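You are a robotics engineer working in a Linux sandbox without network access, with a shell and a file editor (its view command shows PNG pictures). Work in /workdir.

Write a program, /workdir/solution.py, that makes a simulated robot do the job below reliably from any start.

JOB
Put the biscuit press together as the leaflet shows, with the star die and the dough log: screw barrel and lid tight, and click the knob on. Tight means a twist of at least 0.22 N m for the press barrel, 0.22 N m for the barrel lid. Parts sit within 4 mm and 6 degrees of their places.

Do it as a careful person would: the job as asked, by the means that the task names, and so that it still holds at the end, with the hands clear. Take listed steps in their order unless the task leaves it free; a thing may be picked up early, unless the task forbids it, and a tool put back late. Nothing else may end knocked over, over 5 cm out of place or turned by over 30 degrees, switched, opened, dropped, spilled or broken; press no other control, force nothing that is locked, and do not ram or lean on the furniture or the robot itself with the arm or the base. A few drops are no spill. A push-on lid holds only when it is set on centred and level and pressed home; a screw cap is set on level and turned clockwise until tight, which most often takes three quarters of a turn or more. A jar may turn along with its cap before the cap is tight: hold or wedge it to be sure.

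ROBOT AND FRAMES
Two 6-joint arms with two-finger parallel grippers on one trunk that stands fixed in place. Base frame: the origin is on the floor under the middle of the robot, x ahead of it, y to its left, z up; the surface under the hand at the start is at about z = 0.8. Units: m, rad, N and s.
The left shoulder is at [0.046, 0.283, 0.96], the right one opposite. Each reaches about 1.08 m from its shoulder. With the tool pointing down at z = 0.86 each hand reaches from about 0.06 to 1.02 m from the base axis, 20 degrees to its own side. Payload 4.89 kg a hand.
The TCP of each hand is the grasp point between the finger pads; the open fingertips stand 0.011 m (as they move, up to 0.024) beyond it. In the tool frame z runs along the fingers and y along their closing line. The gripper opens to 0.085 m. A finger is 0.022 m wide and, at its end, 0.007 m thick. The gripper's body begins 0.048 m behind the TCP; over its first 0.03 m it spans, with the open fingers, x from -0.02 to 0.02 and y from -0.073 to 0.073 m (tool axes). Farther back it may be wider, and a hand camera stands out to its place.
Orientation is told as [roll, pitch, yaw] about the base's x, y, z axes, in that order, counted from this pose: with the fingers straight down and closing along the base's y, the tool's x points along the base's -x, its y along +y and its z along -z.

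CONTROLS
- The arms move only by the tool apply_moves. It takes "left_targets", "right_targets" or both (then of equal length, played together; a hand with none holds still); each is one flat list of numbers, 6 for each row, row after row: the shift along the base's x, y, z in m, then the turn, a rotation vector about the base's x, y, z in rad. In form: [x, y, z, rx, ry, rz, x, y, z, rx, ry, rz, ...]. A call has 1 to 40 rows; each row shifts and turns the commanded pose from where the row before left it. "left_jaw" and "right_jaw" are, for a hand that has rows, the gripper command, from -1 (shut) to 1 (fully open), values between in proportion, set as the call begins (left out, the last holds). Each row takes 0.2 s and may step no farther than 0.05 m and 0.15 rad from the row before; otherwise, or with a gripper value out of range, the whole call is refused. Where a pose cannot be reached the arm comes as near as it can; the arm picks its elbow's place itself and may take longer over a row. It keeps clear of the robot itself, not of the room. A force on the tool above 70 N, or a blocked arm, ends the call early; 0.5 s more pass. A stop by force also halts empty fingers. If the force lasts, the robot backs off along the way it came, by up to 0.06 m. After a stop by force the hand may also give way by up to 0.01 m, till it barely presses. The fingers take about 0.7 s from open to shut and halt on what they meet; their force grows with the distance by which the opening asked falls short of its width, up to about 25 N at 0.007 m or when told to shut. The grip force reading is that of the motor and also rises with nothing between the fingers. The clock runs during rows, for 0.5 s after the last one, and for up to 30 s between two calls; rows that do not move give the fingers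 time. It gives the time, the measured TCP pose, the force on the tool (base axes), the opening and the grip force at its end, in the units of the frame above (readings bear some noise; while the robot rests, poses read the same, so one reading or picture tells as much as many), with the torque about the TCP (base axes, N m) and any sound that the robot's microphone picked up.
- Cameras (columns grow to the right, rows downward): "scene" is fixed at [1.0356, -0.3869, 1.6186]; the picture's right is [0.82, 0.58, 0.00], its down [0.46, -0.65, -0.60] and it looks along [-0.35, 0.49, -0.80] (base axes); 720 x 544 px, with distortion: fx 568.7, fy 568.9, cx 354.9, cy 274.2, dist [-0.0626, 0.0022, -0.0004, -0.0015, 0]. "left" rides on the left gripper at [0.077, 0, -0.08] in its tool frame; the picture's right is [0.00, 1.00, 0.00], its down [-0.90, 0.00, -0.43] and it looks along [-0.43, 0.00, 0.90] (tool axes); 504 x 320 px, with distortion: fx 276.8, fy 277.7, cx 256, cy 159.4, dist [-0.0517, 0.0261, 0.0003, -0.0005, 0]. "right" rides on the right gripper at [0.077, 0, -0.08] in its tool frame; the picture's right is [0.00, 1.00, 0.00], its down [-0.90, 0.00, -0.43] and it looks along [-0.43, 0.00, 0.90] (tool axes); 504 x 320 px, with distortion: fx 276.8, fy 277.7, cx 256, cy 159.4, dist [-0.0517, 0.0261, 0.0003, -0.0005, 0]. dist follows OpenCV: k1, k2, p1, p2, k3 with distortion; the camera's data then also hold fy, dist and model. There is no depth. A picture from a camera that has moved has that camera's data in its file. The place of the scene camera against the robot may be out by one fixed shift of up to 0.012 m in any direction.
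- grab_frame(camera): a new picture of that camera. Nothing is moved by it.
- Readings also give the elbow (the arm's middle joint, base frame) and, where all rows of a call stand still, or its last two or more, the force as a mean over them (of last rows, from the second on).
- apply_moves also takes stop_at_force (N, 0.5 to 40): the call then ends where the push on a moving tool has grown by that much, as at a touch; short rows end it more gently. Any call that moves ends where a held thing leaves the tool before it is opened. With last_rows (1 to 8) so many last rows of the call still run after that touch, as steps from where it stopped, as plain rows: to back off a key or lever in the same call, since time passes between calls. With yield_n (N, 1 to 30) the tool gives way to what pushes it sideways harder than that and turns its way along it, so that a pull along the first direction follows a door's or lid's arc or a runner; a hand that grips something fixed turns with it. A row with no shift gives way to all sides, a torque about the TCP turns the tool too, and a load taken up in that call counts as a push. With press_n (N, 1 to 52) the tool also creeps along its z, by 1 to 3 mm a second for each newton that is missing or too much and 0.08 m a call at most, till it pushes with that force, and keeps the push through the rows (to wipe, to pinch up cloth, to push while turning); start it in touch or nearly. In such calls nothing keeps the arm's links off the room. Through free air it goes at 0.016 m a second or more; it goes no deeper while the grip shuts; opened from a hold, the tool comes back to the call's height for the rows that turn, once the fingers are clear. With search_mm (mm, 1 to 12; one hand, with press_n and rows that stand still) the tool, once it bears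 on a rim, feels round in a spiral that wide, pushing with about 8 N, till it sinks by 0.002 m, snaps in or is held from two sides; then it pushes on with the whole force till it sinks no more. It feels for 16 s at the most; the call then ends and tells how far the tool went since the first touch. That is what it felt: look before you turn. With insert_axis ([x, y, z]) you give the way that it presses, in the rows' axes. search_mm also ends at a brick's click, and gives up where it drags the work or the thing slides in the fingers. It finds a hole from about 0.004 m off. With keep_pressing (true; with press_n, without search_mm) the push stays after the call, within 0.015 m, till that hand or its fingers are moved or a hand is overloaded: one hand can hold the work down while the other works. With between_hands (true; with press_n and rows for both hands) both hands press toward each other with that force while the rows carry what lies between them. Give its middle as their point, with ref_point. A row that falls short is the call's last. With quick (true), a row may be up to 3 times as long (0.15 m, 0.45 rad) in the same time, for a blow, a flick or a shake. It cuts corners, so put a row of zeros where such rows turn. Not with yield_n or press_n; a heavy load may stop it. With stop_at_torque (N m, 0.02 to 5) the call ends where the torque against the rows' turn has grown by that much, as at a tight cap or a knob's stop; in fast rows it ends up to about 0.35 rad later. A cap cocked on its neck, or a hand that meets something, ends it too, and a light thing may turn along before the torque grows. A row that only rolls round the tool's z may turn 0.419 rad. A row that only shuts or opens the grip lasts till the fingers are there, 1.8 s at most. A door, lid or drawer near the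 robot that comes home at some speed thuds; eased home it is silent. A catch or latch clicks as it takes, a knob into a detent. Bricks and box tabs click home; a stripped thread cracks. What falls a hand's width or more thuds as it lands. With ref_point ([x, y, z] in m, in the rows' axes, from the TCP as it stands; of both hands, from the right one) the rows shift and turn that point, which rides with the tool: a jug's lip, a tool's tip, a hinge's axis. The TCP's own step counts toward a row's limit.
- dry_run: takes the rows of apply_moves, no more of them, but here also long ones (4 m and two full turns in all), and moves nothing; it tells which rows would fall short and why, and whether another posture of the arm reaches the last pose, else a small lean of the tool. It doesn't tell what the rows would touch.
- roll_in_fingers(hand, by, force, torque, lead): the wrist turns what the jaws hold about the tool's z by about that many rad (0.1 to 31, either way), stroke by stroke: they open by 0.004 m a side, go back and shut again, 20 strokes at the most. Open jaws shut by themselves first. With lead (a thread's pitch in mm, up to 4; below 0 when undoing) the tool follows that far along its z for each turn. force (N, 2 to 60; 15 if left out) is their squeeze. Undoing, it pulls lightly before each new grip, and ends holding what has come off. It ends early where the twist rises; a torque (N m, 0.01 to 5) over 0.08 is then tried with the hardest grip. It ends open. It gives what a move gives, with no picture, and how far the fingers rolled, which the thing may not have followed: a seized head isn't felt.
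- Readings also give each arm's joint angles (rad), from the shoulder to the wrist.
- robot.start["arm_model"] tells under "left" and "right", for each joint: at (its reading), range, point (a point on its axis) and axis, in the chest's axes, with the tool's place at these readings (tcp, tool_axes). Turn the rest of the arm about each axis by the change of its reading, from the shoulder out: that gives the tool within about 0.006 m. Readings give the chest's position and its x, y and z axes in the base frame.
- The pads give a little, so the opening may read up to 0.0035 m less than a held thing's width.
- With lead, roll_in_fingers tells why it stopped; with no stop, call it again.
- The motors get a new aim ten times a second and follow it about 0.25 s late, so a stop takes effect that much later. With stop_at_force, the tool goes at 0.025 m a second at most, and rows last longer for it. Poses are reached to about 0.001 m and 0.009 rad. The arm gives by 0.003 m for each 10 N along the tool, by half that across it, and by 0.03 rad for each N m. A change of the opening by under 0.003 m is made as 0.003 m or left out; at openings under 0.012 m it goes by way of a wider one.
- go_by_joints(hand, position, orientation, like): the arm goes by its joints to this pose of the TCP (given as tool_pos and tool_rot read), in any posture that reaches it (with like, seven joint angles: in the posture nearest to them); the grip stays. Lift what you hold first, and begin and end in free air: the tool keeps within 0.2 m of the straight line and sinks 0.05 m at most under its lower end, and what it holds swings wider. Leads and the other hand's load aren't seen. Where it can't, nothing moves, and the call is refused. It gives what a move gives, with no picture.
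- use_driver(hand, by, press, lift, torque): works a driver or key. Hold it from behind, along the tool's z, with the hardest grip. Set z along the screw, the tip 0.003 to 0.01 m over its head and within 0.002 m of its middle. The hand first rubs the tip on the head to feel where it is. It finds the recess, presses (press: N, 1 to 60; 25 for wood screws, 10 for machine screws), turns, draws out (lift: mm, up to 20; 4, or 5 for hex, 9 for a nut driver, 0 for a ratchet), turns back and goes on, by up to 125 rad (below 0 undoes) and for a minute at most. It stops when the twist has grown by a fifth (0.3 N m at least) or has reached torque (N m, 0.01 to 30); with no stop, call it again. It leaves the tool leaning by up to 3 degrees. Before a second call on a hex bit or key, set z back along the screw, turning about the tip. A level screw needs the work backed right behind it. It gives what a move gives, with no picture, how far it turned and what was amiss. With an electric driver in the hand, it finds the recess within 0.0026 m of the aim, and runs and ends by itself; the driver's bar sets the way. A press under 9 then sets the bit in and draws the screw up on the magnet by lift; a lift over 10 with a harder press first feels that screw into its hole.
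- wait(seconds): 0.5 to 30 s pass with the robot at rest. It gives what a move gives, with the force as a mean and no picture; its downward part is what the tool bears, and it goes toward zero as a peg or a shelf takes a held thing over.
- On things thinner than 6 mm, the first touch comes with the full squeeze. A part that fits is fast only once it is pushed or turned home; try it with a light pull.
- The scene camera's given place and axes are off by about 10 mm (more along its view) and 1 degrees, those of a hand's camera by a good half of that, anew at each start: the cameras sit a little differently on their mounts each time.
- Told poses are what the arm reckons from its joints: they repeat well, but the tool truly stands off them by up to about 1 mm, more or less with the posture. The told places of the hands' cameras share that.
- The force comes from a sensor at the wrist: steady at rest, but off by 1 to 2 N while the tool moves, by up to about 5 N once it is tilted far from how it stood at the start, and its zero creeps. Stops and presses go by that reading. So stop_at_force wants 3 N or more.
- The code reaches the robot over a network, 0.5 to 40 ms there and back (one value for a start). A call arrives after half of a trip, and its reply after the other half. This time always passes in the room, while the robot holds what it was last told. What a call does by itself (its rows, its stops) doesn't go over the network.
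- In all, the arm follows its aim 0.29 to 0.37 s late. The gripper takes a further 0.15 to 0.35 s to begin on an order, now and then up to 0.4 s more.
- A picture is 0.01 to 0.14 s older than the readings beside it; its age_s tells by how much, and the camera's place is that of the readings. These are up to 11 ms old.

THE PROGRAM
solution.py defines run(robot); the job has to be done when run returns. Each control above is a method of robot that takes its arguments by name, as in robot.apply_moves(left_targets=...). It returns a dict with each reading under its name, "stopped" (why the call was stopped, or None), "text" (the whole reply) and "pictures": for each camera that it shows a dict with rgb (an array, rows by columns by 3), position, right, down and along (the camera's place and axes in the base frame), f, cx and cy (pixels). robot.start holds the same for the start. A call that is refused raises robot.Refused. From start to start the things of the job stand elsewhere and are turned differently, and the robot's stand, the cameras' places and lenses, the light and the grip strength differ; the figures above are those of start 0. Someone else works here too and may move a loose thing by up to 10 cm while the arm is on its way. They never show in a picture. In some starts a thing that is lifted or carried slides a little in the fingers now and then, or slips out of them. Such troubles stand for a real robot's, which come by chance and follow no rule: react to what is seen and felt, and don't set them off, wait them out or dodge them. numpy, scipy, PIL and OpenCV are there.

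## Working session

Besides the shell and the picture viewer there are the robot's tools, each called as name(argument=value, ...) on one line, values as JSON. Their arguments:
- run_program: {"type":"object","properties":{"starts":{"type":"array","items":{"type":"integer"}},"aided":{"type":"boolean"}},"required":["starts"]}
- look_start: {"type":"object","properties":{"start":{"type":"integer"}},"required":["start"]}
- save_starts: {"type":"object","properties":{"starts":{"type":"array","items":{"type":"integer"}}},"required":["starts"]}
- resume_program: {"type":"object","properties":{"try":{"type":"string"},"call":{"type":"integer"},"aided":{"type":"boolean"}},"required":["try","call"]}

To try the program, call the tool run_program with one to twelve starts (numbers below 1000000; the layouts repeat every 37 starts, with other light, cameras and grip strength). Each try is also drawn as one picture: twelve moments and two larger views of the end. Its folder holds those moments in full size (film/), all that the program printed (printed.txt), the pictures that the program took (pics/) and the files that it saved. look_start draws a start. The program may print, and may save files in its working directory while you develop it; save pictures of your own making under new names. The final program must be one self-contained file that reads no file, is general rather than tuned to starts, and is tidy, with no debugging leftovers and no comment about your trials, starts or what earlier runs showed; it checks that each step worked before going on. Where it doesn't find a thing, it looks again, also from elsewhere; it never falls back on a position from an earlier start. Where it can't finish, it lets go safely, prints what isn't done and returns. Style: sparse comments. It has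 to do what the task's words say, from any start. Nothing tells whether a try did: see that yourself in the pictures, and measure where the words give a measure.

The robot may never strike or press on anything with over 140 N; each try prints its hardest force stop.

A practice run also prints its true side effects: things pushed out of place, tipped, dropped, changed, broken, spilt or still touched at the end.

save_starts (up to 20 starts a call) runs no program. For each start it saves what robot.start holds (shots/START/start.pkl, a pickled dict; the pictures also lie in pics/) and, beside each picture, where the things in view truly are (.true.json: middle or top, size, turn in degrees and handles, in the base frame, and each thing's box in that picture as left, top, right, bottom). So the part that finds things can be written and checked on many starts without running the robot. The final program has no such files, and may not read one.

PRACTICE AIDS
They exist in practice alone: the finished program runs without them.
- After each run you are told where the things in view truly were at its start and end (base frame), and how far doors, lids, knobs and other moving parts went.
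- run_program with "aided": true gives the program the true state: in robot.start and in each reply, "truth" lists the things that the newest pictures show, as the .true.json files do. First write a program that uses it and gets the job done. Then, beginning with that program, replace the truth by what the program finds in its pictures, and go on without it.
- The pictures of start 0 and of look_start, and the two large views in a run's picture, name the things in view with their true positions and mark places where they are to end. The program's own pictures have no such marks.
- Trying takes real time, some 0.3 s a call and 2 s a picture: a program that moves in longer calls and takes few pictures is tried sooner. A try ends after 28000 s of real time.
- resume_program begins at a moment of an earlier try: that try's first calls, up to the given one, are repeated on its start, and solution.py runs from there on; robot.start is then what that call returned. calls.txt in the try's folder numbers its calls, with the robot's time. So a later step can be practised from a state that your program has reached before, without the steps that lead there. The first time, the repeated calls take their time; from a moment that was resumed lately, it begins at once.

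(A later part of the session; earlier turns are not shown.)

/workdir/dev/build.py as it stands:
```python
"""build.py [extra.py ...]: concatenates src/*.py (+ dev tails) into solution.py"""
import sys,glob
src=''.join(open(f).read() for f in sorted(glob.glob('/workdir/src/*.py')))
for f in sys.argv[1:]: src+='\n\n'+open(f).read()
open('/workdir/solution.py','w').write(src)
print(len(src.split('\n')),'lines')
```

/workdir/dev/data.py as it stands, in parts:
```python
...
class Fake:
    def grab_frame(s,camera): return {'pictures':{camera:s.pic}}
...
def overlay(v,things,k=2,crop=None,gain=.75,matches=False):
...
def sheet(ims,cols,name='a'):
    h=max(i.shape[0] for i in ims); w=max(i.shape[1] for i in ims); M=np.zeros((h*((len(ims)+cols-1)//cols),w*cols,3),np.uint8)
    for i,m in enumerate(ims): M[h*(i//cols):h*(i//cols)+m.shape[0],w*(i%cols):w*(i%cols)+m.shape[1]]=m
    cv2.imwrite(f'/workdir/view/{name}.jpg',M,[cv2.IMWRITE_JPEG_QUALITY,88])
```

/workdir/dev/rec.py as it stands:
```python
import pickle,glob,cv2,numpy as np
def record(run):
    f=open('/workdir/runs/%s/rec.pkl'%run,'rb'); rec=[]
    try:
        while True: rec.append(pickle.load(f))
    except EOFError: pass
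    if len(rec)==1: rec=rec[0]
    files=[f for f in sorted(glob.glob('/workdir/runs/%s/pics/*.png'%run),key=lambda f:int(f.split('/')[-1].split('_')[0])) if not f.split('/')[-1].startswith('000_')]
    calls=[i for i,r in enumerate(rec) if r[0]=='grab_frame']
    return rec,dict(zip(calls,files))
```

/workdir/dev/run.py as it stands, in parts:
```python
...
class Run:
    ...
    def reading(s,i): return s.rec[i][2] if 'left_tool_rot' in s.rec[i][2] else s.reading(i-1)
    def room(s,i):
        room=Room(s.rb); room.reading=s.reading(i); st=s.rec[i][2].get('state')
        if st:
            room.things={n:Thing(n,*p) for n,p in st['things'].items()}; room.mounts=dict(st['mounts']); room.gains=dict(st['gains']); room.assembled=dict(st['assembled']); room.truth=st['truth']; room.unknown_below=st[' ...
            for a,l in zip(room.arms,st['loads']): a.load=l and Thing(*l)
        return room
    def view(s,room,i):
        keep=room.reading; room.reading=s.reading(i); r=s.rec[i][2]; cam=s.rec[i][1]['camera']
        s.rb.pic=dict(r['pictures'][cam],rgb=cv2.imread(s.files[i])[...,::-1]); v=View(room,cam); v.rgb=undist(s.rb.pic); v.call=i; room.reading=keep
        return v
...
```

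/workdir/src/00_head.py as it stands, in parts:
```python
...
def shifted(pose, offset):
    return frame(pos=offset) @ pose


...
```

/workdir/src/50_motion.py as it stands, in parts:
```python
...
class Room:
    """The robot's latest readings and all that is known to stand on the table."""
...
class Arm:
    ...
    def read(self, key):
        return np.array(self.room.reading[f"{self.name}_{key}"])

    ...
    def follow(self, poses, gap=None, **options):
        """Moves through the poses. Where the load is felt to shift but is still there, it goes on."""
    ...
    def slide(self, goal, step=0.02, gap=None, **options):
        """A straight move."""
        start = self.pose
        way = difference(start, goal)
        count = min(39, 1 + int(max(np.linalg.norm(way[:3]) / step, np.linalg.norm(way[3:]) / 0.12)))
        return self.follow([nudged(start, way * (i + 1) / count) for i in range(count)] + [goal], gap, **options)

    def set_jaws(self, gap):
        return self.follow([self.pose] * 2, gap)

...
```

```bash
cd /workdir; cat runs/029*/jaw.txt
```

```text
air 0.0412 0.0362 0.0005 1.8s:36.4/0.1>36.4/0.0 1.1s:36.4/0.1>36.4/0.1 1.3s:36.4/0.0>36.4/0.0 1.4s:36.4/0.0>36.4/0.1 1.1s:36.4/0.0>36.4/0.0 1.3s:36.4/0.0>36.4/0.1 1.2s:36.4/0.0>36.4/0.0 1.2s:36.4/0.1>36.4/0.1 1.1s:36.4/0.1>36.4/0.1 1.1s:36.4/0.0>36.4/0.2 1.4s:36.4/0.1>36.4/0.0 1.3s:36.4/0.0>36.4/0.1
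air 0.0412 0.0362 0.002 1.6s:36.4/0.1>36.4/0.0 1.7s:36.4/0.1>36.4/0.2 1.6s:36.4/0.0>36.4/0.0 1.6s:36.4/0.2>36.4/0.2 1.6s:36.4/0.2>36.4/0.0 1.6s:36.4/0.1>36.4/0.1 1.6s:36.4/0.2>36.4/0.1 1.6s:36.4/0.0>36.4/0.1 1.6s:36.4/0.0>36.4/0.0 1.6s:36.4/0.0>36.4/0.0 1.6s:36.4/0.2>36.4/0.0 1.7s:36.4/0.1>36.4/0.0
log 0.0412 0.0362 0.002 1.6s:46.2/0.2>36.7/1.2 1.7s:36.4/0.5>36.7/0.5 1.7s:36.7/0.6>36.7/0.0 1.6s:36.0/0.4>36.0/0.3 1.6s:36.4/0.5>36.4/0.6 1.6s:36.4/0.0>36.4/0.2 1.6s:36.7/0.7>36.7/0.0 1.6s:36.7/0.4>36.7/1.2 1.6s:37.1/0.3>36.7/0.7 1.6s:36.0/0.7>36.0/0.7 1.6s:36.4/0.8>36.4/0.7 1.7s:36.4/0.6>36.4/0.3 1.7s:36.7/0.7>36.7/0.3 1.6s:36.7/0.7>36.7/0.3 1.6s:37.1/1.1>36.7/0.6 1.6s:36.0/0.5>36.0/0.6 1.6s:36.4/0.7>36.4/0.7 1.7s:36.4/0.2>36.4/0.7 1.6s:36.7/0.2>36.7/0.3 1.6s:36.7/0.4>36.7/0.4 1.6s:36.0/0.6>36.0/1.0 1.7s:36.0/1.0>36.4/1.0 1.6s:36.4/0.1>36.4/1.0 1.6s:36.4/0.2>36.4/0.7
log 0.0412 0.0362 0.0005 1.3s:36.7/0.2>36.7/0.5 1.2s:36.7/0.6>36.7/0.4 1.1s:36.0/0.5>36.0/0.9 1.3s:36.4/1.0>36.4/0.8 1.4s:36.4/0.2>36.4/0.3 1.4s:36.4/0.6>36.4/0.8 1.3s:36.7/0.7>36.7/0.9 1.1s:36.7/1.0>36.7/0.4 1.4s:36.0/0.8>36.0/0.6 1.3s:36.0/0.3>36.4/0.1 1.3s:36.4/0.0>36.4/0.2 1.2s:36.4/0.7>36.4/0.2
5.699999999999932 22.1/0.2 _ft_force: [0.2, -0.1, -0.4]
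right_mean force: [0.48, 0.06, -0.15]
right_wrist_torque: [-0.02, 0.07, 0.01]
right_finger_gap: 0.0221
right_gripper_force: 0.2
right_joint angles: [0.101, 0.881, 0.0, 0.956, 1.679, 1.634, 2.69]
right_elbow: [0.386, -0.38, 1.2301]
chest position: [-0.0002, -0.0001, 0.9601]
chest axes: [[1.0, 0.0, 0.0], [0.0, 1.0, 0.0], [0.0, 0.0, 1.0]]
fingers rolled: -0.105
strokes: 1
```

```bash
cd /workdir/dev; python3 - <<'E'
from run import *
R=Run('028_start16'); ims=[]
for c in [208,222]+[k for k in sorted(R.files) if 280<k<312]:
    T=R.rec[c][2]['state']['truth']['log']; room=R.room(c); v=R.view(room,c); p=np.array(T['centre'])
    if c in (208,222,286,288,290,304,306,308,310,311): ims.append(overlay(v,[],2,(p,100))); print(c,v.camera)
sheet(ims[:8],4)
E
```

```text
208 right
222 right
286 right
290 right
304 right
306 right
308 left
310 left
311 right
```

View /workdir/view/a.jpg

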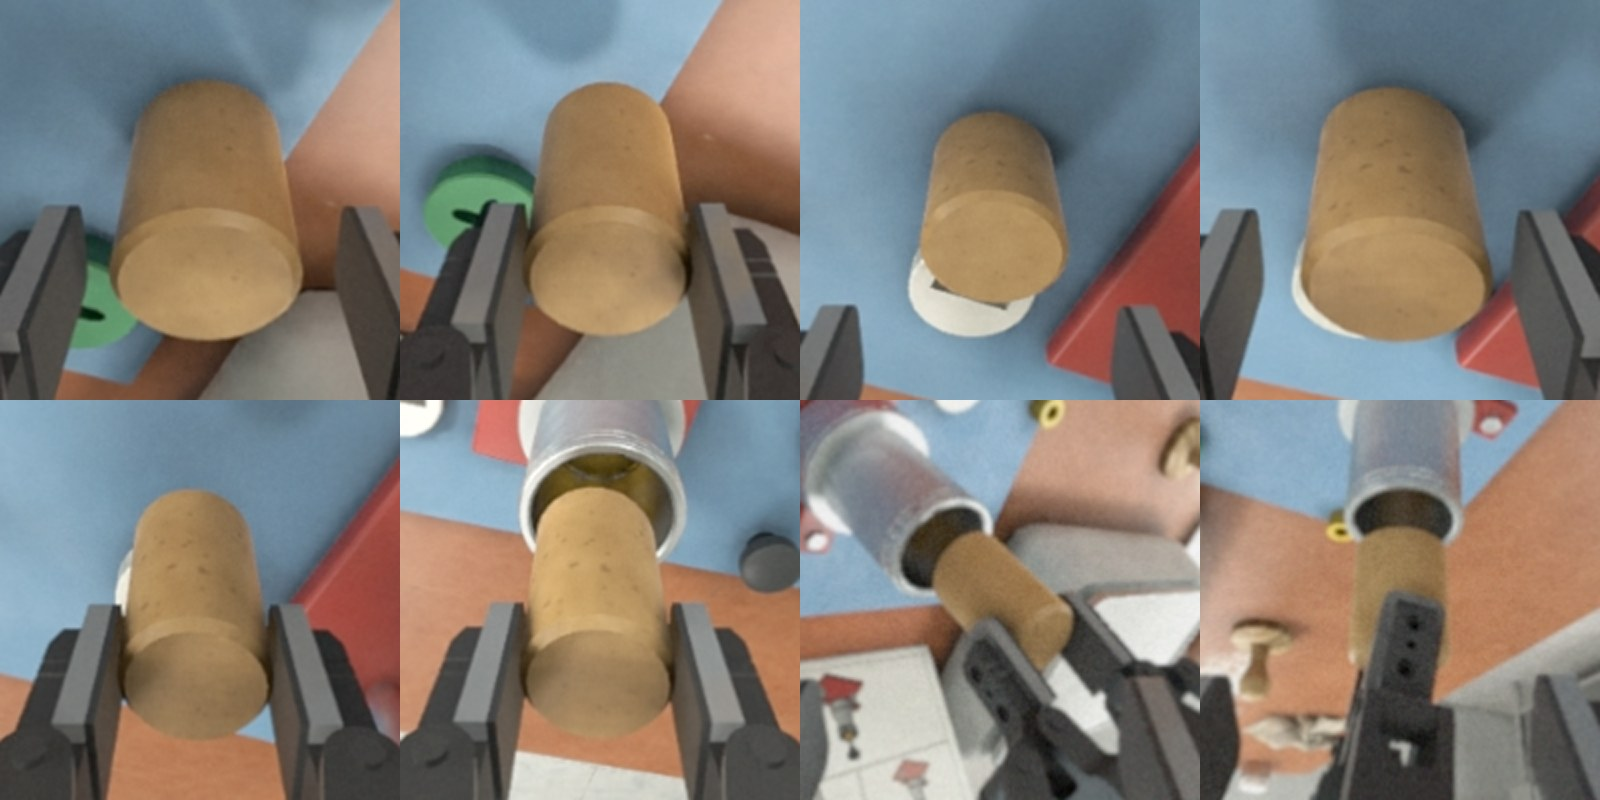

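```bash
cd /workdir; cat > dev/x_jaw.py <<'E'
def run(robot):
    import pickle,time
    robot.start=dict(robot.wait(seconds=.5),**{k:v for k,v in pickle.load(open('/workdir/shots/16/start.pkl','rb')).items() if k=='arm_model'})
    room=Room(robot); l,r=room.arms; f=open('jaw.txt','w'); home=r.pose
    def st(): return '%.1f/%.1f%s'%(r.gap*1000,r.read('gripper_force'),'L' if room.reading['stopped'] else '')
    r.set_jaws(.05); up=shifted(home,Z*.05); r.slide(up)
    for tag,row,n,o in ('.6',.0006,1,{}),('1',.001,1,{}),('2x2',.002,2,{}),('10',.01,1,{}),('q2',.002,1,dict(quick=True)),('saf',.002,1,dict(stop_at_force=20)),('sat',.002,1,dict(stop_at_torque=2)),('yield',.002,1,dict(yield_n=20)):
        out=[]
        for pre in .041,.085,.085:
            r.set_jaws(pre); r.slide(shifted(up,Z*row*n)); t=room.reading['time']; p=r.pose
            r.follow([shifted(p,-Z*row*(k+1)) for k in range(n)],.0362,**o); out.append('%.1fs:'%(room.reading['time']-t)+st())
        print(tag,*out,file=f,flush=True)
    out=[]
    for g in np.arange(.0350,.0376,.0001):
        r.set_jaws(.042); r.set_jaws(g); out.append('%.1f:%.1f'%(g*1000,r.gap*1000))
    print(*out,file=f)
    out=[]
    for d in .0003,.0006,.001,.0015,.002,-.0003,-.0006,-.001,-.0015,-.002:
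        r.set_jaws(.044); r.set_jaws(.0362); t=room.reading['time']; r.set_jaws(.0362+d); out.append('%.1f:%.1f(%.1fs)'%(d*1000,r.gap*1000,room.reading['time']-t))
    print(*out,file=f)
    q=robot.grab_frame(camera='right'); print([k for k in q],file=f); q=robot.dry_run(right_targets=[0,0,.01,0,0,0]); print([k for k in q],file=f)
    r.set_jaws(.055)
E
python3 dev/build.py dev/x_jaw.py
```

```text
1806 lines
```

resume_program(try="028_start16", call=208)

```text
start 16: the program ran to its end; ended at 882 s after 160 calls; force stops 0; side effects: none; picture: runs/030_start16/film.png
truly, at the start (base frame, m): biscuit press stand middle [0.835, -0.046, 0.849], turned -178.0 degrees; star die middle [0.695, -0.099, 0.818], turned -74.0 degrees; chilled dough log middle [0.807, -0.226, 0.837], turned -171.0 degrees; press piston middle [0.821, 0.188, 0.849], turned -147.0 degrees; stop collar middle [0.877, -0.236, 0.82], turned 155.0 degrees; press barrel middle [0.706, 0.145, 0.842], turned -135.0 degrees; barrel lid middle [0.832, 0.101, 0.82], turned -176.0 degrees; press knob middle [0.923, 0.086, 0.826], turned 66.0 degrees; dough block middle [0.574, 0.259, 0.811]; dough block middle [0.479, 0.242, 0.811]; press leaflet middle [0.525, -0.04, 0.933], turned 90.0 degrees; scale tare key middle [0.484, -0.49, 0.865], slid to -0.0 (shut 0.0, open 0.002); rough dough lump middle [0.48, 0.325, 0.814]; dough ball middle [0.678, 0.343, 0.817]; dough ball middle [0.753, 0.255, 0.82]; weighing scale middle [0.612, -0.45, 0.858], turned -90.0 degrees
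truly, at the end (base frame, m): biscuit press stand middle [0.836, -0.045, 0.849], turned 179.0 degrees; chilled dough log middle [0.807, -0.226, 0.837], turned -171.0 degrees; press piston middle [0.821, 0.188, 0.849], turned -147.0 degrees; stop collar middle [0.877, -0.236, 0.82], turned 155.0 degrees; press barrel middle [0.836, -0.045, 0.918], turned 94.0 degrees; barrel lid middle [0.832, 0.101, 0.82], turned -176.0 degrees; press knob middle [0.923, 0.086, 0.826], turned 66.0 degrees; flower die middle [0.735, -0.212, 0.818], turned 92.0 degrees; ribbon die middle [0.878, -0.143, 0.818], turned 92.0 degrees; small blue board middle [0.814, -0.03, 0.806], turned 92.0 degrees; weighing scale middle [0.612, -0.45, 0.858], turned -90.0 degrees; wooden biscuit press middle [0.885, -0.505, 0.843], turned -90.0 degrees; press leaflet middle [0.525, -0.04, 0.933], turned 90.0 degrees; scale tare key middle [0.484, -0.49, 0.865], slid to -0.0 (shut 0.0, open 0.002); dough ball middle [0.485, 0.48, 0.818]; dough ball middle [0.497, 0.409, 0.819]
truly, parts that move: scale tare key slides from 0 (shut) to 2 (open) mm: -0 at the start, -0 to -0 on the way, -0 at the end
```

```bash
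cd /workdir; cat runs/030*/jaw.txt
```

```text
.6 1.8s:36.4/0.1 1.5s:36.0/0.1 1.5s:36.0/0.1
1 1.6s:36.0/0.1 1.6s:36.7/0.1 1.7s:36.0/0.0
2x2 1.2s:36.0/0.0 1.9s:36.0/0.0 1.1s:36.4/0.1
10 1.6s:36.4/0.0 1.6s:36.7/0.0 1.6s:36.4/0.1
q2 1.7s:36.4/0.0 1.6s:36.0/0.1 1.6s:36.0/0.0
saf 1.6s:36.0/0.0 1.6s:36.7/0.1 1.7s:36.7/0.0
sat 1.6s:36.0/0.1 1.6s:36.0/0.0 1.6s:36.7/0.0
yield 1.6s:36.0/0.1 1.6s:36.7/0.1 1.6s:36.0/0.1
35.0:34.7 35.1:34.7 35.2:34.7 35.3:34.7 35.4:36.0 35.5:36.0 35.6:36.0 35.7:36.0 35.8:36.0 35.9:36.0 36.0:36.0 36.1:36.0 36.2:36.0 36.3:36.0 36.4:36.7 36.5:36.7 36.6:36.7 36.7:36.7 36.8:36.7 36.9:36.7 37.0:36.7 37.1:36.7 37.2:36.7 37.3:38.1 37.4:38.1 37.5:38.1
0.3:36.0(1.1s) 0.6:36.0(1.1s) 1.0:36.0(1.2s) 1.5:38.8(1.2s) 2.0:38.8(1.9s) -0.3:36.0(1.1s) -0.6:36.0(1.1s) -1.0:36.0(1.1s) -1.5:36.0(1.1s) -2.0:36.0(1.1s)
['stopped', 'text', 'taken', 'pictures']
['stopped', 'text', 'every row is in reach', 'pictures']
```

```bash
cd /workdir; wc -l src/*.py; cat src/70_job.py
```

```text
   80 src/00_head.py
  127 src/10_arm.py
  119 src/20_shapes.py
  167 src/30_view.py
   88 src/40_fit.py
  177 src/45_find.py
  248 src/50_motion.py
  192 src/60_grasp.py
  364 src/70_job.py
  219 src/80_finish.py
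 1781 total


# ---------------------------------------------------------------- the job

@dataclass
class Step:
    """How a part goes on. Heights are those of its foot above the stand's, in mm."""
    clear: float       # above this it is free of the press
    entry: float       # here it meets its seat, bore or rod
    release: float     # here it is let go
    sure: float        # below this it has surely gone in
    rest: float        # here it comes to rest
    touch: bool = True


STEPS = {
    "die": Step(75, 75, 72.5, 73.7, 72),
    "barrel": Step(84, 75, 68, 71.5, 68),
    "log": Step(150, 150, 122, 135, 84, touch=False),
    "piston": Step(150, 150, 135.5, 140, 134, touch=False),
    "lid": Step(209, 198, 145, 147.7, 145),
    "collar": Step(209, 209, 156, 170, 156),
    "knob": Step(209, 209, 199.5, 203, 198, touch=False),
}
HOVER = 0.014
FEELERS = [radius * MM * heading(np.arange(count) * 2 * np.pi / count) for radius, count in ((0, 2), (0.8, 5), (0, 1), (1.8, 8))]
ROD = np.array([0.0007, 0.0007, 1e-4, 0.007, 0.007, 1e-4])


def on_press(room, height):
    return frame(pos=room.things["stand"].foot + Z * height * MM)


def set_stand(room, stand):
    room.things["stand"] = stand
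    for name, height in room.assembled.items():
        room.things[name] = Thing(name, on_press(room, height))


def look_over(room, offset, distance, count):
    board = room.things.get("board")
    centre = board.middle if board else np.array([0.7, 0, TABLE])
    views = []
    for arm in room.arms:
        views += arm.look_around(centre + np.multiply(offset, (1, -arm.linkage.sign, 1)), distance, count)
        arm.park()
    return views


def find_bearings(room):
    """From high up: finds the board and the leaflet, and calibrates the cameras on the board."""
    views = [View(room, "scene")]
    for offset in (-0.03, 0.1, 0), (0.05, 0.25, 0), (-0.1, 0.0, 0):
        board = find_board(views)
        room.things = {"board": board} if board else {}
        views += look_over(room, offset, 0.43, 2)
        board = find_board(views) or board
        if board:
            room.things = {"board": board}
            calibrate(room, [board], views, ROUGH + FINE)
            room.things["leaflet"] = find_leaflet(room, views)
            if min(agreement(board, views), room.things["leaflet"].score) > 0.3:
                return views
    raise Trouble("the board and the leaflet are not to be seen")


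def survey(room):
    """Forgets where everything is and finds it anew."""
    room.unknown_below, room.clutter = TABLE + TALLEST_THING, None
    views = find_bearings(room)
    stand = search(room, "stand", views)
    if stand.score > 0.7 * FOUND:
        set_stand(room, stand)
    if "stand" in room.things or not room.assembled:
        room.unknown_below = TABLE + Clutter.LEVELS[-1]
    wanted = [name for name in ("stand", *LOOSE_THINGS) if name not in room.assembled]
    for offset in (0.02, 0.15, 0), (0.12, 0.27, 0), (-0.08, 0.05, 0):
        views += look_over(room, offset, 0.3, 3)
        calibrate(room, [room.things["board"]], views, FINE)
        for name in wanted:
            thing = search(room, name, views)
            if thing.score > FOUND:
                room.things[name] = thing
                if name == "stand":
                    calibrate(room, [room.things["board"], thing], views, FINE[1:])
                    set_stand(room, thing)
        wanted = [name for name in wanted if name not in room.things and name in ("stand", *STEPS)]
        if not wanted:
            break
    if "stand" not in room.things:
        raise Trouble("the stand is not to be seen")
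    room.unknown_below, room.clutter = TABLE, Clutter()
    room.clutter.carve(views, room.things.values())
    for arm in room.arms:
        views += arm.look_around(room.things["stand"].middle, 0.16, 4)
        arm.park()
    flat = [thing for thing in room.things.values() if thing.axis[2] > 0.9999 and thing.name not in ("leaflet", *room.assembled)]
    calibrate(room, flat, views, FINE + FINE[1:])
    set_stand(room, room.things["stand"])


def nearer_arm(room, point):
    arm = min(room.arms, key=lambda each: np.linalg.norm(each.linkage.base - point))
    arm.other.park()
    return arm


def locate(room, name):
    """A close look at a loose part, which follows it if it has been moved."""
    for _ in range(3):
        before = room.things.get(name)
        if before is None:
            break
        arm = nearer_arm(room, before.middle)
        views = arm.look_around(before.middle, 0.17, 3)
        thing = identify(room, name, before.middle, views, before.pose)
        if thing.score > 1.3 * FOUND and np.linalg.norm(thing.middle - before.middle) < 0.03:
            thing.pose = shifted(thing.pose, -Z * np.clip(gap_under(room, thing), -0.003, 0.003) * (abs(thing.axis[2]) < 0.9999))
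            room.things[name] = thing
            room.clutter.carve(views, room.things.values())
            return thing
        room.mistaken.append(before)
        thing = search(room, name, arm.look_around(before.middle, 0.28, 3))
        if thing.score < FOUND:
            break
        room.things[name] = thing
    raise Trouble(f"the {name} is not to be seen")


def sight(arm, hover, target, gap):
    """Two views of the target with the hand turned as it will work: from straight above, and from the hover pose."""
    aside = (target - carry(hover, CAMERA_AT[None])[0]) * (1, 1, 0)
    aside *= min(1, 0.075 / np.linalg.norm(aside))
    views = []
    for offset in aside + Z * 0.005, aside / 2 + Z * 0.01, Z * 0.03 - aside / 2:
        q = arm.linkage.solve(shifted(hover, offset))[None]
        if not np.isnan(q).any() and arm.clearance(q, gap)[0] > 0.008 and arm.travel(shifted(hover, offset), gap, [MARGIN]):
            views.append(arm.look())
            break
    if not arm.travel(hover, gap):
        raise Trouble(f"the {arm.name} arm finds no way")
    return views + [arm.look()]


def approach(arm, goal, tolerance=0.6 * MM, up=None):
    """Comes down to a pose, and on the last millimetres takes out what the joints' friction leaves of the error."""
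    up = upward(goal) if up is None else up
    stopped = arm.slide(shifted(goal, up * 0.003), 0.01, stop_at_force=6)["stopped"]
    for _ in range(5):
        miss = difference(arm.pose, goal)
        miss[:3] -= up * (miss[:3] @ up)
        if stopped or np.linalg.norm(miss[:3]) < tolerance:
            break
        stopped = arm.slide(shifted(nudged(arm.pose, 0.6 * miss), -up * 0.6 * MM), stop_at_force=6)["stopped"]
    return not stopped and not sink(arm, (arm.pose - goal)[:3, 3] @ up, 0.002, 6, up)


def sink(arm, depth, step=MM, force=3, up=Z):
    """Goes straight down; tells whether it met something."""
    return bool(arm.slide(shifted(arm.pose, -up * depth), step, stop_at_force=force)["stopped"])


def shut_on_dough(arm):
    """One short stroke to just under the log's width. Jaws that overrun and come back leave it a little narrower."""
    room = arm.room
    for _ in range(4):
        arm.set_jaws(room.dough_gap + 0.005)
        replies = [arm.follow([shifted(arm.pose, Z * 0.5 * MM)], room.dough_gap), room.call("wait", seconds=1)]
        if any(reply["stopped"] or abs(reply[f"{arm.name}_finger_gap"] - room.dough_gap) > 0.002 for reply in replies):
            room.dough_gap -= 1.2 * MM
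        elif arm.gap < room.dough_gap + 0.5 * MM:
            return


def pick(room, thing, plan):
    arm, name, others = plan.arm, thing.name, room.things.values()
    arm.other.park()
    lift, before = plan.lift, thing.middle
    views = sight(arm, shifted(plan.tool, lift), before, plan.opening)
    slack = SIGHTED if abs(thing.axis[2]) > 0.9999 else np.maximum(SIGHTED, (0, 0, 0, 0.02, 0.02, 0))
    fit(thing, views, FINE, slack, others)
    if agreement(thing, views[-1:], others) < 0.4 * thing.score:
        raise Moved(f"the {name} is no longer where it was")
    tool = shifted(plan.tool, thing.middle - before)
    arm.slide(shifted(tool, lift * 0.7))
    if not approach(arm, tool, up=unit(lift)):
        raise Trouble(f"the fingers met something beside the {name}")
    views.append(arm.look())
    fit(thing, views, FINE, slack, others)
    if agreement(thing, views[-1:], others) < 0.3 * thing.score:
        arm.slide(shifted(tool, lift))
        raise Moved(f"the {name} is not between the fingers")
    hold = inv(arm.pose) @ thing.pose
    if name == "log":
        shut_on_dough(arm)
    elif abs(arm.set_jaws(0)[f"{arm.name}_finger_gap"] - GRIPS[name].width) > 0.004:
        arm.set_jaws(plan.opening)
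        raise Trouble(f"the fingers missed the {name}")
    if name in TWO_ENDED and hold[:3, 2] @ plan.hold[:3, 2] < 0:
        hold = along(-hold[:3, 2], hold[:3, 3] + hold[:3, 2] * thing.shape.height)
    arm.load = Thing(name, along(hold[:3, 2] * (1, 0, 1), hold[:3, 3] * (1, 0, 1)))
    del room.things[name]
    arm.slide(shifted(tool, lift), 0.01)
    arm.check_load()


def watch(arm, anchors=()):
    """Measures how the held part lies in the fingers, with the other hand's camera looking on from the side."""
    room, held = arm.room, arm.carried
    views = [arm.look()]
    views += arm.other.look_around(held.middle - Z * 0.008, 0.15, 2, views, (15, 30, 45))
    views[0] = arm.look()
    arm.other.park()
    arm.check_load()
    others, slack = room.things.values(), HELD * (1, 0.1 if held.name == "log" else 1, 1, 1, 1, 1)
    if anchors and max(register(view, anchors, [*others, held]) for view in views) < FOUND:
        raise Trouble("the press is no longer where it was")
    tries = [fit(Thing(held.name, shifted(held.pose, -Z * sunk)), views, reaches + FINE, slack, others, arm.pose[:3, :3])
             for sunk, reaches in ((0, FINE), (0, ROUGH[3:]), (0.004, FINE), (0.008, ROUGH[2:]))]
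    for thing in tries:
        thing.score = agreement(thing, views, others)
    best = max(tries, key=lambda thing: thing.score)
    arm.load.score = best.score
    if best.score > 0.6 * FOUND:
        arm.load.pose = inv(arm.pose) @ best.pose
    return views


def aim(arm, foot, axis=Z):
    """The tool pose, turned as little as may be, that gives the held part this foot and axis."""
    rot = turn_between(arm.carried.axis, axis) @ arm.pose[:3, :3]
    return frame(rot, foot - rot @ arm.load.foot)


def let_go(room, arm, lift):
    thing = room.things[arm.load.name] = arm.carried
    arm.load = None
    arm.set_jaws(GRIPS[thing.name].width + 0.012)
    arm.slide(shifted(arm.pose, upward(arm.pose) * lift), 0.015)


def set_down(room, arm, goals):
    """Puts the held part on a free spot."""
    name = arm.load.name
    tool = set_down_pose(arm, name, arm.load.pose, goals, 1.45, 0.04)[1] if len(goals) else None
    if tool is None or not arm.travel(shifted(tool, Z * 0.025)):
        raise Trouble(f"there is no place to put the {name} down")
    goal = tool @ arm.load.pose
    watch(arm)
    tool = aim(arm, goal[:3, 3], goal[:3, 2])
    arm.slide(shifted(tool, Z * 0.012))
    sink(arm, 0.014 if name == "log" else 0.02)
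    let_go(room, arm, hover_height(arm.carried, arm.pose))


def draw_out(room, thing):
    """Slides a part that can't be gripped into the open, with shut fingertips resting on it."""
    for way in open_ways(room, thing)[:8]:
        line = thing.middle + unit(way) * thing.shape.radius * 0.6 + Z * np.arange(-0.03, 0.05, 0.5 * MM)[:, None]
        on_top = line[thing.distance(line) < MM][-1:]
        for arm, point in product(room.arms, on_top):
            _, tool = best_pose(arm, touching(point, range(-60, 61, 10)), 1.15, 0.02, (0, 0), [thing.name], ["board", "stand"], backward)
            if tool is None:
                continue
            end = arm.linkage.solve(shifted(tool, way))[None]
            if not np.isnan(end).any() and arm.clearance(end, 0, ignore=[thing.name])[0] > MM and arm.travel(backed(tool, 0.02), 0):
                approach(arm, shifted(tool, Z * 0.002), up=backward(tool))
                if sink(arm, 0.008):
                    shares = np.clip(np.linspace(-0.5, 1, 18), 0, 1)
                    arm.follow([shifted(arm.pose, way * share) for share in shares], press_n=6, insert_axis=[0, 0, -1])
                    thing.pose = shifted(thing.pose, way)
                arm.slide(shifted(backed(arm.pose, 0.02), Z * 0.01))
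                return
    raise Trouble(f"neither hand can get at the {thing.name}")


def next_move(room, thing):
    """A plan to take the part to the press, or else to free spots. A part that is hemmed in may be brushed free."""
    step = STEPS[thing.name]
    for room.leeway in 0, 0.004, 0.008:
        plan = plan_move(room, thing, on_press(room, step.release)[None], 0.62, (step.clear - step.release) * MM + HOVER)
        spots = None
        for goals in upright_goals, lying_goals:
            if plan.cost > 9 and spots is None:
                poses = goals(room, thing.name)
                detour = plan_move(room, thing, poses, 1.42, 0.04) if len(poses) else Plan()
                if detour.cost < plan.cost - 1:
                    plan, spots = detour, poses
        if plan.arm:
            break
    room.leeway = 0.0
    return plan, spots


def fetch(room, name):
    """Gets the part into a hand that can put it on the press, standing it up or moving it first if need be."""
    for _ in range(6):
        thing = locate(room, name)
        for arm in room.arms:
            arm.park()
        plan, spots = next_move(room, thing)
        if plan.arm is None:
            draw_out(room, thing)
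            continue
        try:
            pick(room, thing, plan)
        except Moved:
            continue
        if spots is None:
            return plan.arm
        set_down(room, plan.arm, spots)
    raise Trouble(f"the {name} can't be taken the right way up")


def press_anchors(room):
    return [room.things[name] for name in ("lid", "barrel", "stand") if name in ("stand", *room.assembled)]


def find_mouth(room, arm, step):
    """Measures the held part against the press; gives the point over which it is to go down."""
    views = watch(arm, press_anchors(room))
    if arm.load.score < 0.6 * FOUND:
        raise Trouble(f"the {arm.load.name} is not to be seen in the fingers")
    mouth = on_press(room, step.entry)[:3, 3]
    if "piston" in room.assembled:
        rod = fit(Thing("piston", room.things["piston"].pose), views, FINE + FINE, ROD, [*room.things.values(), arm.carried])
        mouth[:2] = (rod.foot + rod.axis * rod.shape.height)[:2]
    return mouth


def insert(room, arm):
    """Lowers the held part into its place, feeling round for it if it catches."""
    name, step = arm.load.name, STEPS[arm.load.name]
    lift = (step.clear - step.release) * MM + HOVER
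    _, tool = set_down_pose(arm, name, arm.load.pose, on_press(room, step.release)[None], 0.9, lift)
    if tool is None or not arm.travel(shifted(tool, Z * lift)):
        raise Trouble(f"the {name} can't be brought over the press")

    def above(height):
        return (arm.carried.foot - room.things["stand"].foot)[2] - height * MM

    for feelers in FEELERS:
        for _ in range(3):
            mouth = find_mouth(room, arm, step)
            hover = aim(arm, mouth + Z * ((step.clear - step.entry) * MM + HOVER))
            miss = difference(arm.pose, hover)
            arm.slide(hover)
            if np.linalg.norm(miss[:3]) < 0.006 and np.linalg.norm(miss[3:]) < 0.05:
                break
        for feeler in feelers:
            if step.clear > step.entry:
                approach(arm, aim(arm, mouth + feeler + Z * (step.clear - step.entry + 2) * MM))
            if approach(arm, aim(arm, mouth + feeler + Z * 0.002), 0.35 * MM) and not sink(arm, 0.006, 0.7 * MM):
                if step.entry - step.release > 10:
                    arm.slide(aim(arm, on_press(room, step.release + 5)[:3, 3]), 0.003, stop_at_force=4)
                sink(arm, above(step.release - 3 * step.touch))
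            if name == "log":
                watch(arm, press_anchors(room))
            if above(step.sure) < 0:
                let_go(room, arm, lift)
                return
            arm.slide(shifted(arm.pose, Z * max(0.005, 0.006 - above(step.entry))), 0.004)
        arm.slide(hover, 0.01)
    raise Trouble(f"the {name} won't go in")
```

```bash
cd /workdir; cat src/80_finish.py
```

```text
def stands_on_press(room, name, height):
    """Looks closely at the press; tells whether the part stands on it, level, with its foot at this height."""
    top = on_press(room, height)[:3, 3] + Z * SHAPES[name].height
    room.things.setdefault(name, Thing(name, on_press(room, height)))
    views = nearer_arm(room, top).look_around(top, 0.15, 3)
    room.assembled.pop(name, None)
    others = room.things.values()
    set_stand(room, fit(room.things["stand"], views, FINE + FINE, FLAT, others, riders=[room.things[n] for n in room.assembled]))
    for view in views:
        register(view, press_anchors(room), others)
    place = on_press(room, height)
    tries = [fit(Thing(name, shifted(place, Z * up)), views, FINE + FINE, SEATED, others) for up in (0, 0.003, 0.006)]
    for thing in tries:
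        thing.score = agreement(thing, views, others)
    thing = room.things[name] = max(tries, key=lambda each: each.score)
    if thing.score < 0.7 * FOUND:
        del room.things[name]
    elif (np.linalg.norm(thing.middle - Thing(name, place).middle) < (0.008 if name == "log" else 0.0025)
          and (angle(thing.axis, Z) < 0.07 or name == "log")):
        room.assembled[name] = height
        set_stand(room, room.things["stand"])
    return name in room.assembled


def align(arm, names):
    """Takes a look at the press from where the hand is; gives how far it stands off from where it was thought to be."""
    parts = [Thing(name, arm.room.things[name].pose) for name in names]
    blockers = [thing for thing in arm.room.things.values() if thing.name not in names] + parts
    views = [arm.look()]
    fit(parts[0], views, FINE + FINE, SIGHTED, blockers, riders=parts[1:])
    if max(agreement(part, views, blockers) for part in parts) < 0.6 * FOUND:
        raise Trouble("the press is no longer where it was")
    return parts[0].foot - arm.room.things[names[0]].foot


# ---------------------------------------------------------------- screwing

PITCH = 3
TWIST = 0.32
THREADS = {"barrel": (62, 78), "lid": (139, 23.5)}  # height of the foot when tight, and of the TCP above the foot


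def screwing_pose(room, name):
    """An arm and its pose along the press's axis, with the wrist free to roll either way."""
    tcp = room.things[name].foot + Z * THREADS[name][1] * MM
    for lean in 0, 0.015, 0.03, 0.045:
        for arm in sorted(room.arms, key=lambda each: np.linalg.norm(each.linkage.base - tcp)):
            axis = unit(np.cross(tcp - arm.linkage.base, Z))
            tools = frame(spin(axis * lean) @ TOOL_DOWN, tcp) @ SPINS
            rolls = np.abs(arm.linkage.solve(shifted(tools, Z * 0.004))[:, 5])
            if not np.isnan(rolls).all():
                return arm, tools[np.nanargmin(rolls)]
    raise Trouble(f"neither hand can reach round the {name}")


def screw(room, name):
    arm, tool = screwing_pose(room, name)
    arm.other.park()
    if not arm.travel(shifted(tool, Z * 0.004), OPEN):
        raise Trouble(f"the {arm.name} arm finds no way to the {name}")
    if not approach(arm, shifted(tool, align(arm, [name, "stand"]))):
        raise Trouble(f"the fingers met something beside the {name}")
    stops = 0
    for _ in range(4):
        reply = room.call("roll_in_fingers", hand=arm.name, by=20, force=25, torque=TWIST, lead=PITCH)
        stops += "torque asked for" in reply["text"]
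        if stops == 2:
            break
    arm.slide(frame(tool[:3, :3], arm.pose[:3, 3] + Z * 0.004), gap=OPEN)
    loose, tight = room.assembled[name], THREADS[name][0]
    if stands_on_press(room, name, tight) and stops == 2:
        return
    if name in room.things:
        room.assembled[name] = np.clip((room.things[name].foot - room.things["stand"].foot)[2] / MM, tight, loose)
    raise Trouble(f"the {name} is not screwed tight")


# ---------------------------------------------------------------- clicking the knob on

ROD_HEIGHT = 184
ROD_GAP = 0.034
ROD_LIFT = 0.003
STACK = ("lid", "barrel", "collar", "piston", "knob")


def rod_pinches(room):
    """Arms and their level poses for pinching the rod between collar and knob, best first."""
    yaw, dip, over = np.array(list(product(np.radians(range(0, 360, 10)), np.radians((0, 3, 6)), (0, np.pi)))).T
    rot = spin(Z * yaw[:, None]) @ spin(Y * (dip[:, None] - np.pi / 2)) @ TOOL_DOWN @ spin(Z * over[:, None])
    tools = frame(rot, on_press(room, ROD_HEIGHT)[:3, 3] - rot[:, :, 2] * (tip_reach(0.01) - 0.008))
    options = []
    for arm in room.arms:
        q = np.array([arm.linkage.solve(shifted(backed(tools, back), Z * up)) for back, up in ((0, 0), (0, -0.01), (0.03, 0), (0.06, 0))])
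        for i in np.flatnonzero(np.abs(q - q[0]).max((0, 2)) < 0.6):
            free = arm.clearance(q[:, i], ROD_GAP, ignore=STACK).min()
            cost = 10 * dip[i] + 2 * (rot[i, 2, 0] > 0) + 3 * max(0.6 - q[:, i, 4].min(), 0) + 0.1 * abs(q[0, i, 5])
            if free > 0.008:
                options.append((cost + 0.03 / free, arm, tools[i]))
    return [option[1:] for option in sorted(options, key=lambda option: option[0])]


def pinch_rod(arm, tool):
    """Feels for the lid's top, grips the rod just above the collar, and lifts the piston off the dough."""
    tool = shifted(tool, align(arm, STACK))
    if any(arm.slide(shifted(backed(tool, back), -Z * 0.006), 0.006, stop_at_force=5)["stopped"] for back in (0.025, 0)):
        raise Trouble("the fingers met something beside the rod")
    if not sink(arm, 0.016):
        raise Trouble("the fingers did not meet the lid")
    tool[2, 3] = arm.pose[2, 3] + SHAPES["collar"].height + MM
    for _ in range(2):
        arm.slide(tool)
    arm.set_jaws(0)
    if abs(arm.gap - GRIPS["piston"].width) > 0.003:
        raise Trouble("the fingers missed the rod")
    arm.slide(shifted(arm.pose, Z * ROD_LIFT))


def press_knob(room, arm):
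    """Presses on the knob with shut fingers until it snaps."""
    top = room.things["knob"].foot + Z * (SHAPES["knob"].height + ROD_LIFT)
    _, tool = best_pose(arm, touching(top, range(-40, 41, 10)), 0.8, 0.025, (0, 0), ["knob"], STACK)
    if tool is None or not arm.travel(shifted(tool, Z * 0.025), 0):
        raise Trouble(f"the {arm.name} arm finds no way to the knob")
    try:
        approach(arm, shifted(tool, Z * 0.004))
        unloaded = arm.read("ft_force")[2]
        if sink(arm, 0.01):
            touch = arm.pose[2, 3]
            while arm.read("ft_force")[2] - unloaded < 32 and touch - arm.pose[2, 3] < ROD_LIFT + 0.004:
                reply = arm.follow([shifted(arm.pose, -Z * 1.5 * MM)] * 3)
                if "snap" in reply["text"]:
                    return
        raise Trouble("the knob did not click")
    finally:
        arm.slide(shifted(tool, Z * 0.03))


def click(room):
    """One hand holds the rod, so that the push doesn't go into the dough, while the other presses the knob on."""
    for arm in room.arms:
        arm.park()
    for arm, tool in rod_pinches(room)[:12]:
        if arm.travel(backed(tool, 0.06), ROD_GAP):
            break
    else:
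        raise Trouble("neither hand can get at the rod")
    try:
        pinch_rod(arm, tool)
        press_knob(room, arm.other)
    finally:
        arm.slide(shifted(arm.pose, Z * min(tool[2, 3] - arm.pose[2, 3], 0)))
        arm.set_jaws(ROD_GAP + 0.012)
        arm.slide(backed(tool, 0.06), 0.01)
    arm.other.park()
    if not stands_on_press(room, "knob", STEPS["knob"].rest - 1):
        raise Trouble("the knob is not in its place")


# ---------------------------------------------------------------- from start to end

def assemble(room, name):
    rest = STEPS[name].rest
    if name not in room.things:
        stands_on_press(room, name, rest)
    if name not in room.assembled:
        insert(room, fetch(room, name))
        if not stands_on_press(room, name, rest):
            raise Trouble(f"the {name} is not in its place")
    if name in THREADS:
        screw(room, name)
    if name == "knob":
        click(room)


def put_aside(room, arm):
    """Sets the held part on a free spot, or failing that on whatever is under it."""
    for goals in upright_goals, lying_goals:
        with suppress(Trouble):
            if arm.load:
                set_down(room, arm, goals(room, arm.load.name))
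    if arm.load:
        sink(arm, arm.carried.middle[2] - TABLE, 0.01, 4)
        let_go(room, arm, 0.06)


def withdraw(room):
    """Puts down whatever is held and takes both hands out of the way."""
    for arm in sorted(room.arms, key=lambda each: (each.load is not None, each.pose[2, 3])):
        put_aside(room, arm)
        try:
            arm.park()
        except Trouble:
            arm.slide(backed(arm.pose, 0.03), stop_at_force=6)
            arm.rise(TABLE + 0.36)
            arm.park()


def run(robot):
    room, left = Room(robot), list(STEPS)
    for arm in room.arms:
        arm.rise(TABLE + 0.36)
    failures = 0
    while left and failures < 5:
        try:
            withdraw(room)
            survey(room)
            while left:
                assemble(room, left[0])
                left, failures = left[1:], 0
        except (Trouble, robot.Refused) as trouble:
            print(f"Looking again: {trouble}")
            failures += 1
    try:
        withdraw(room)
    except (Trouble, robot.Refused) as trouble:
        print(f"The hands may not be clear: {trouble}")
    print("Not done: " + ", ".join(left) if left else "The press is put together.")
```

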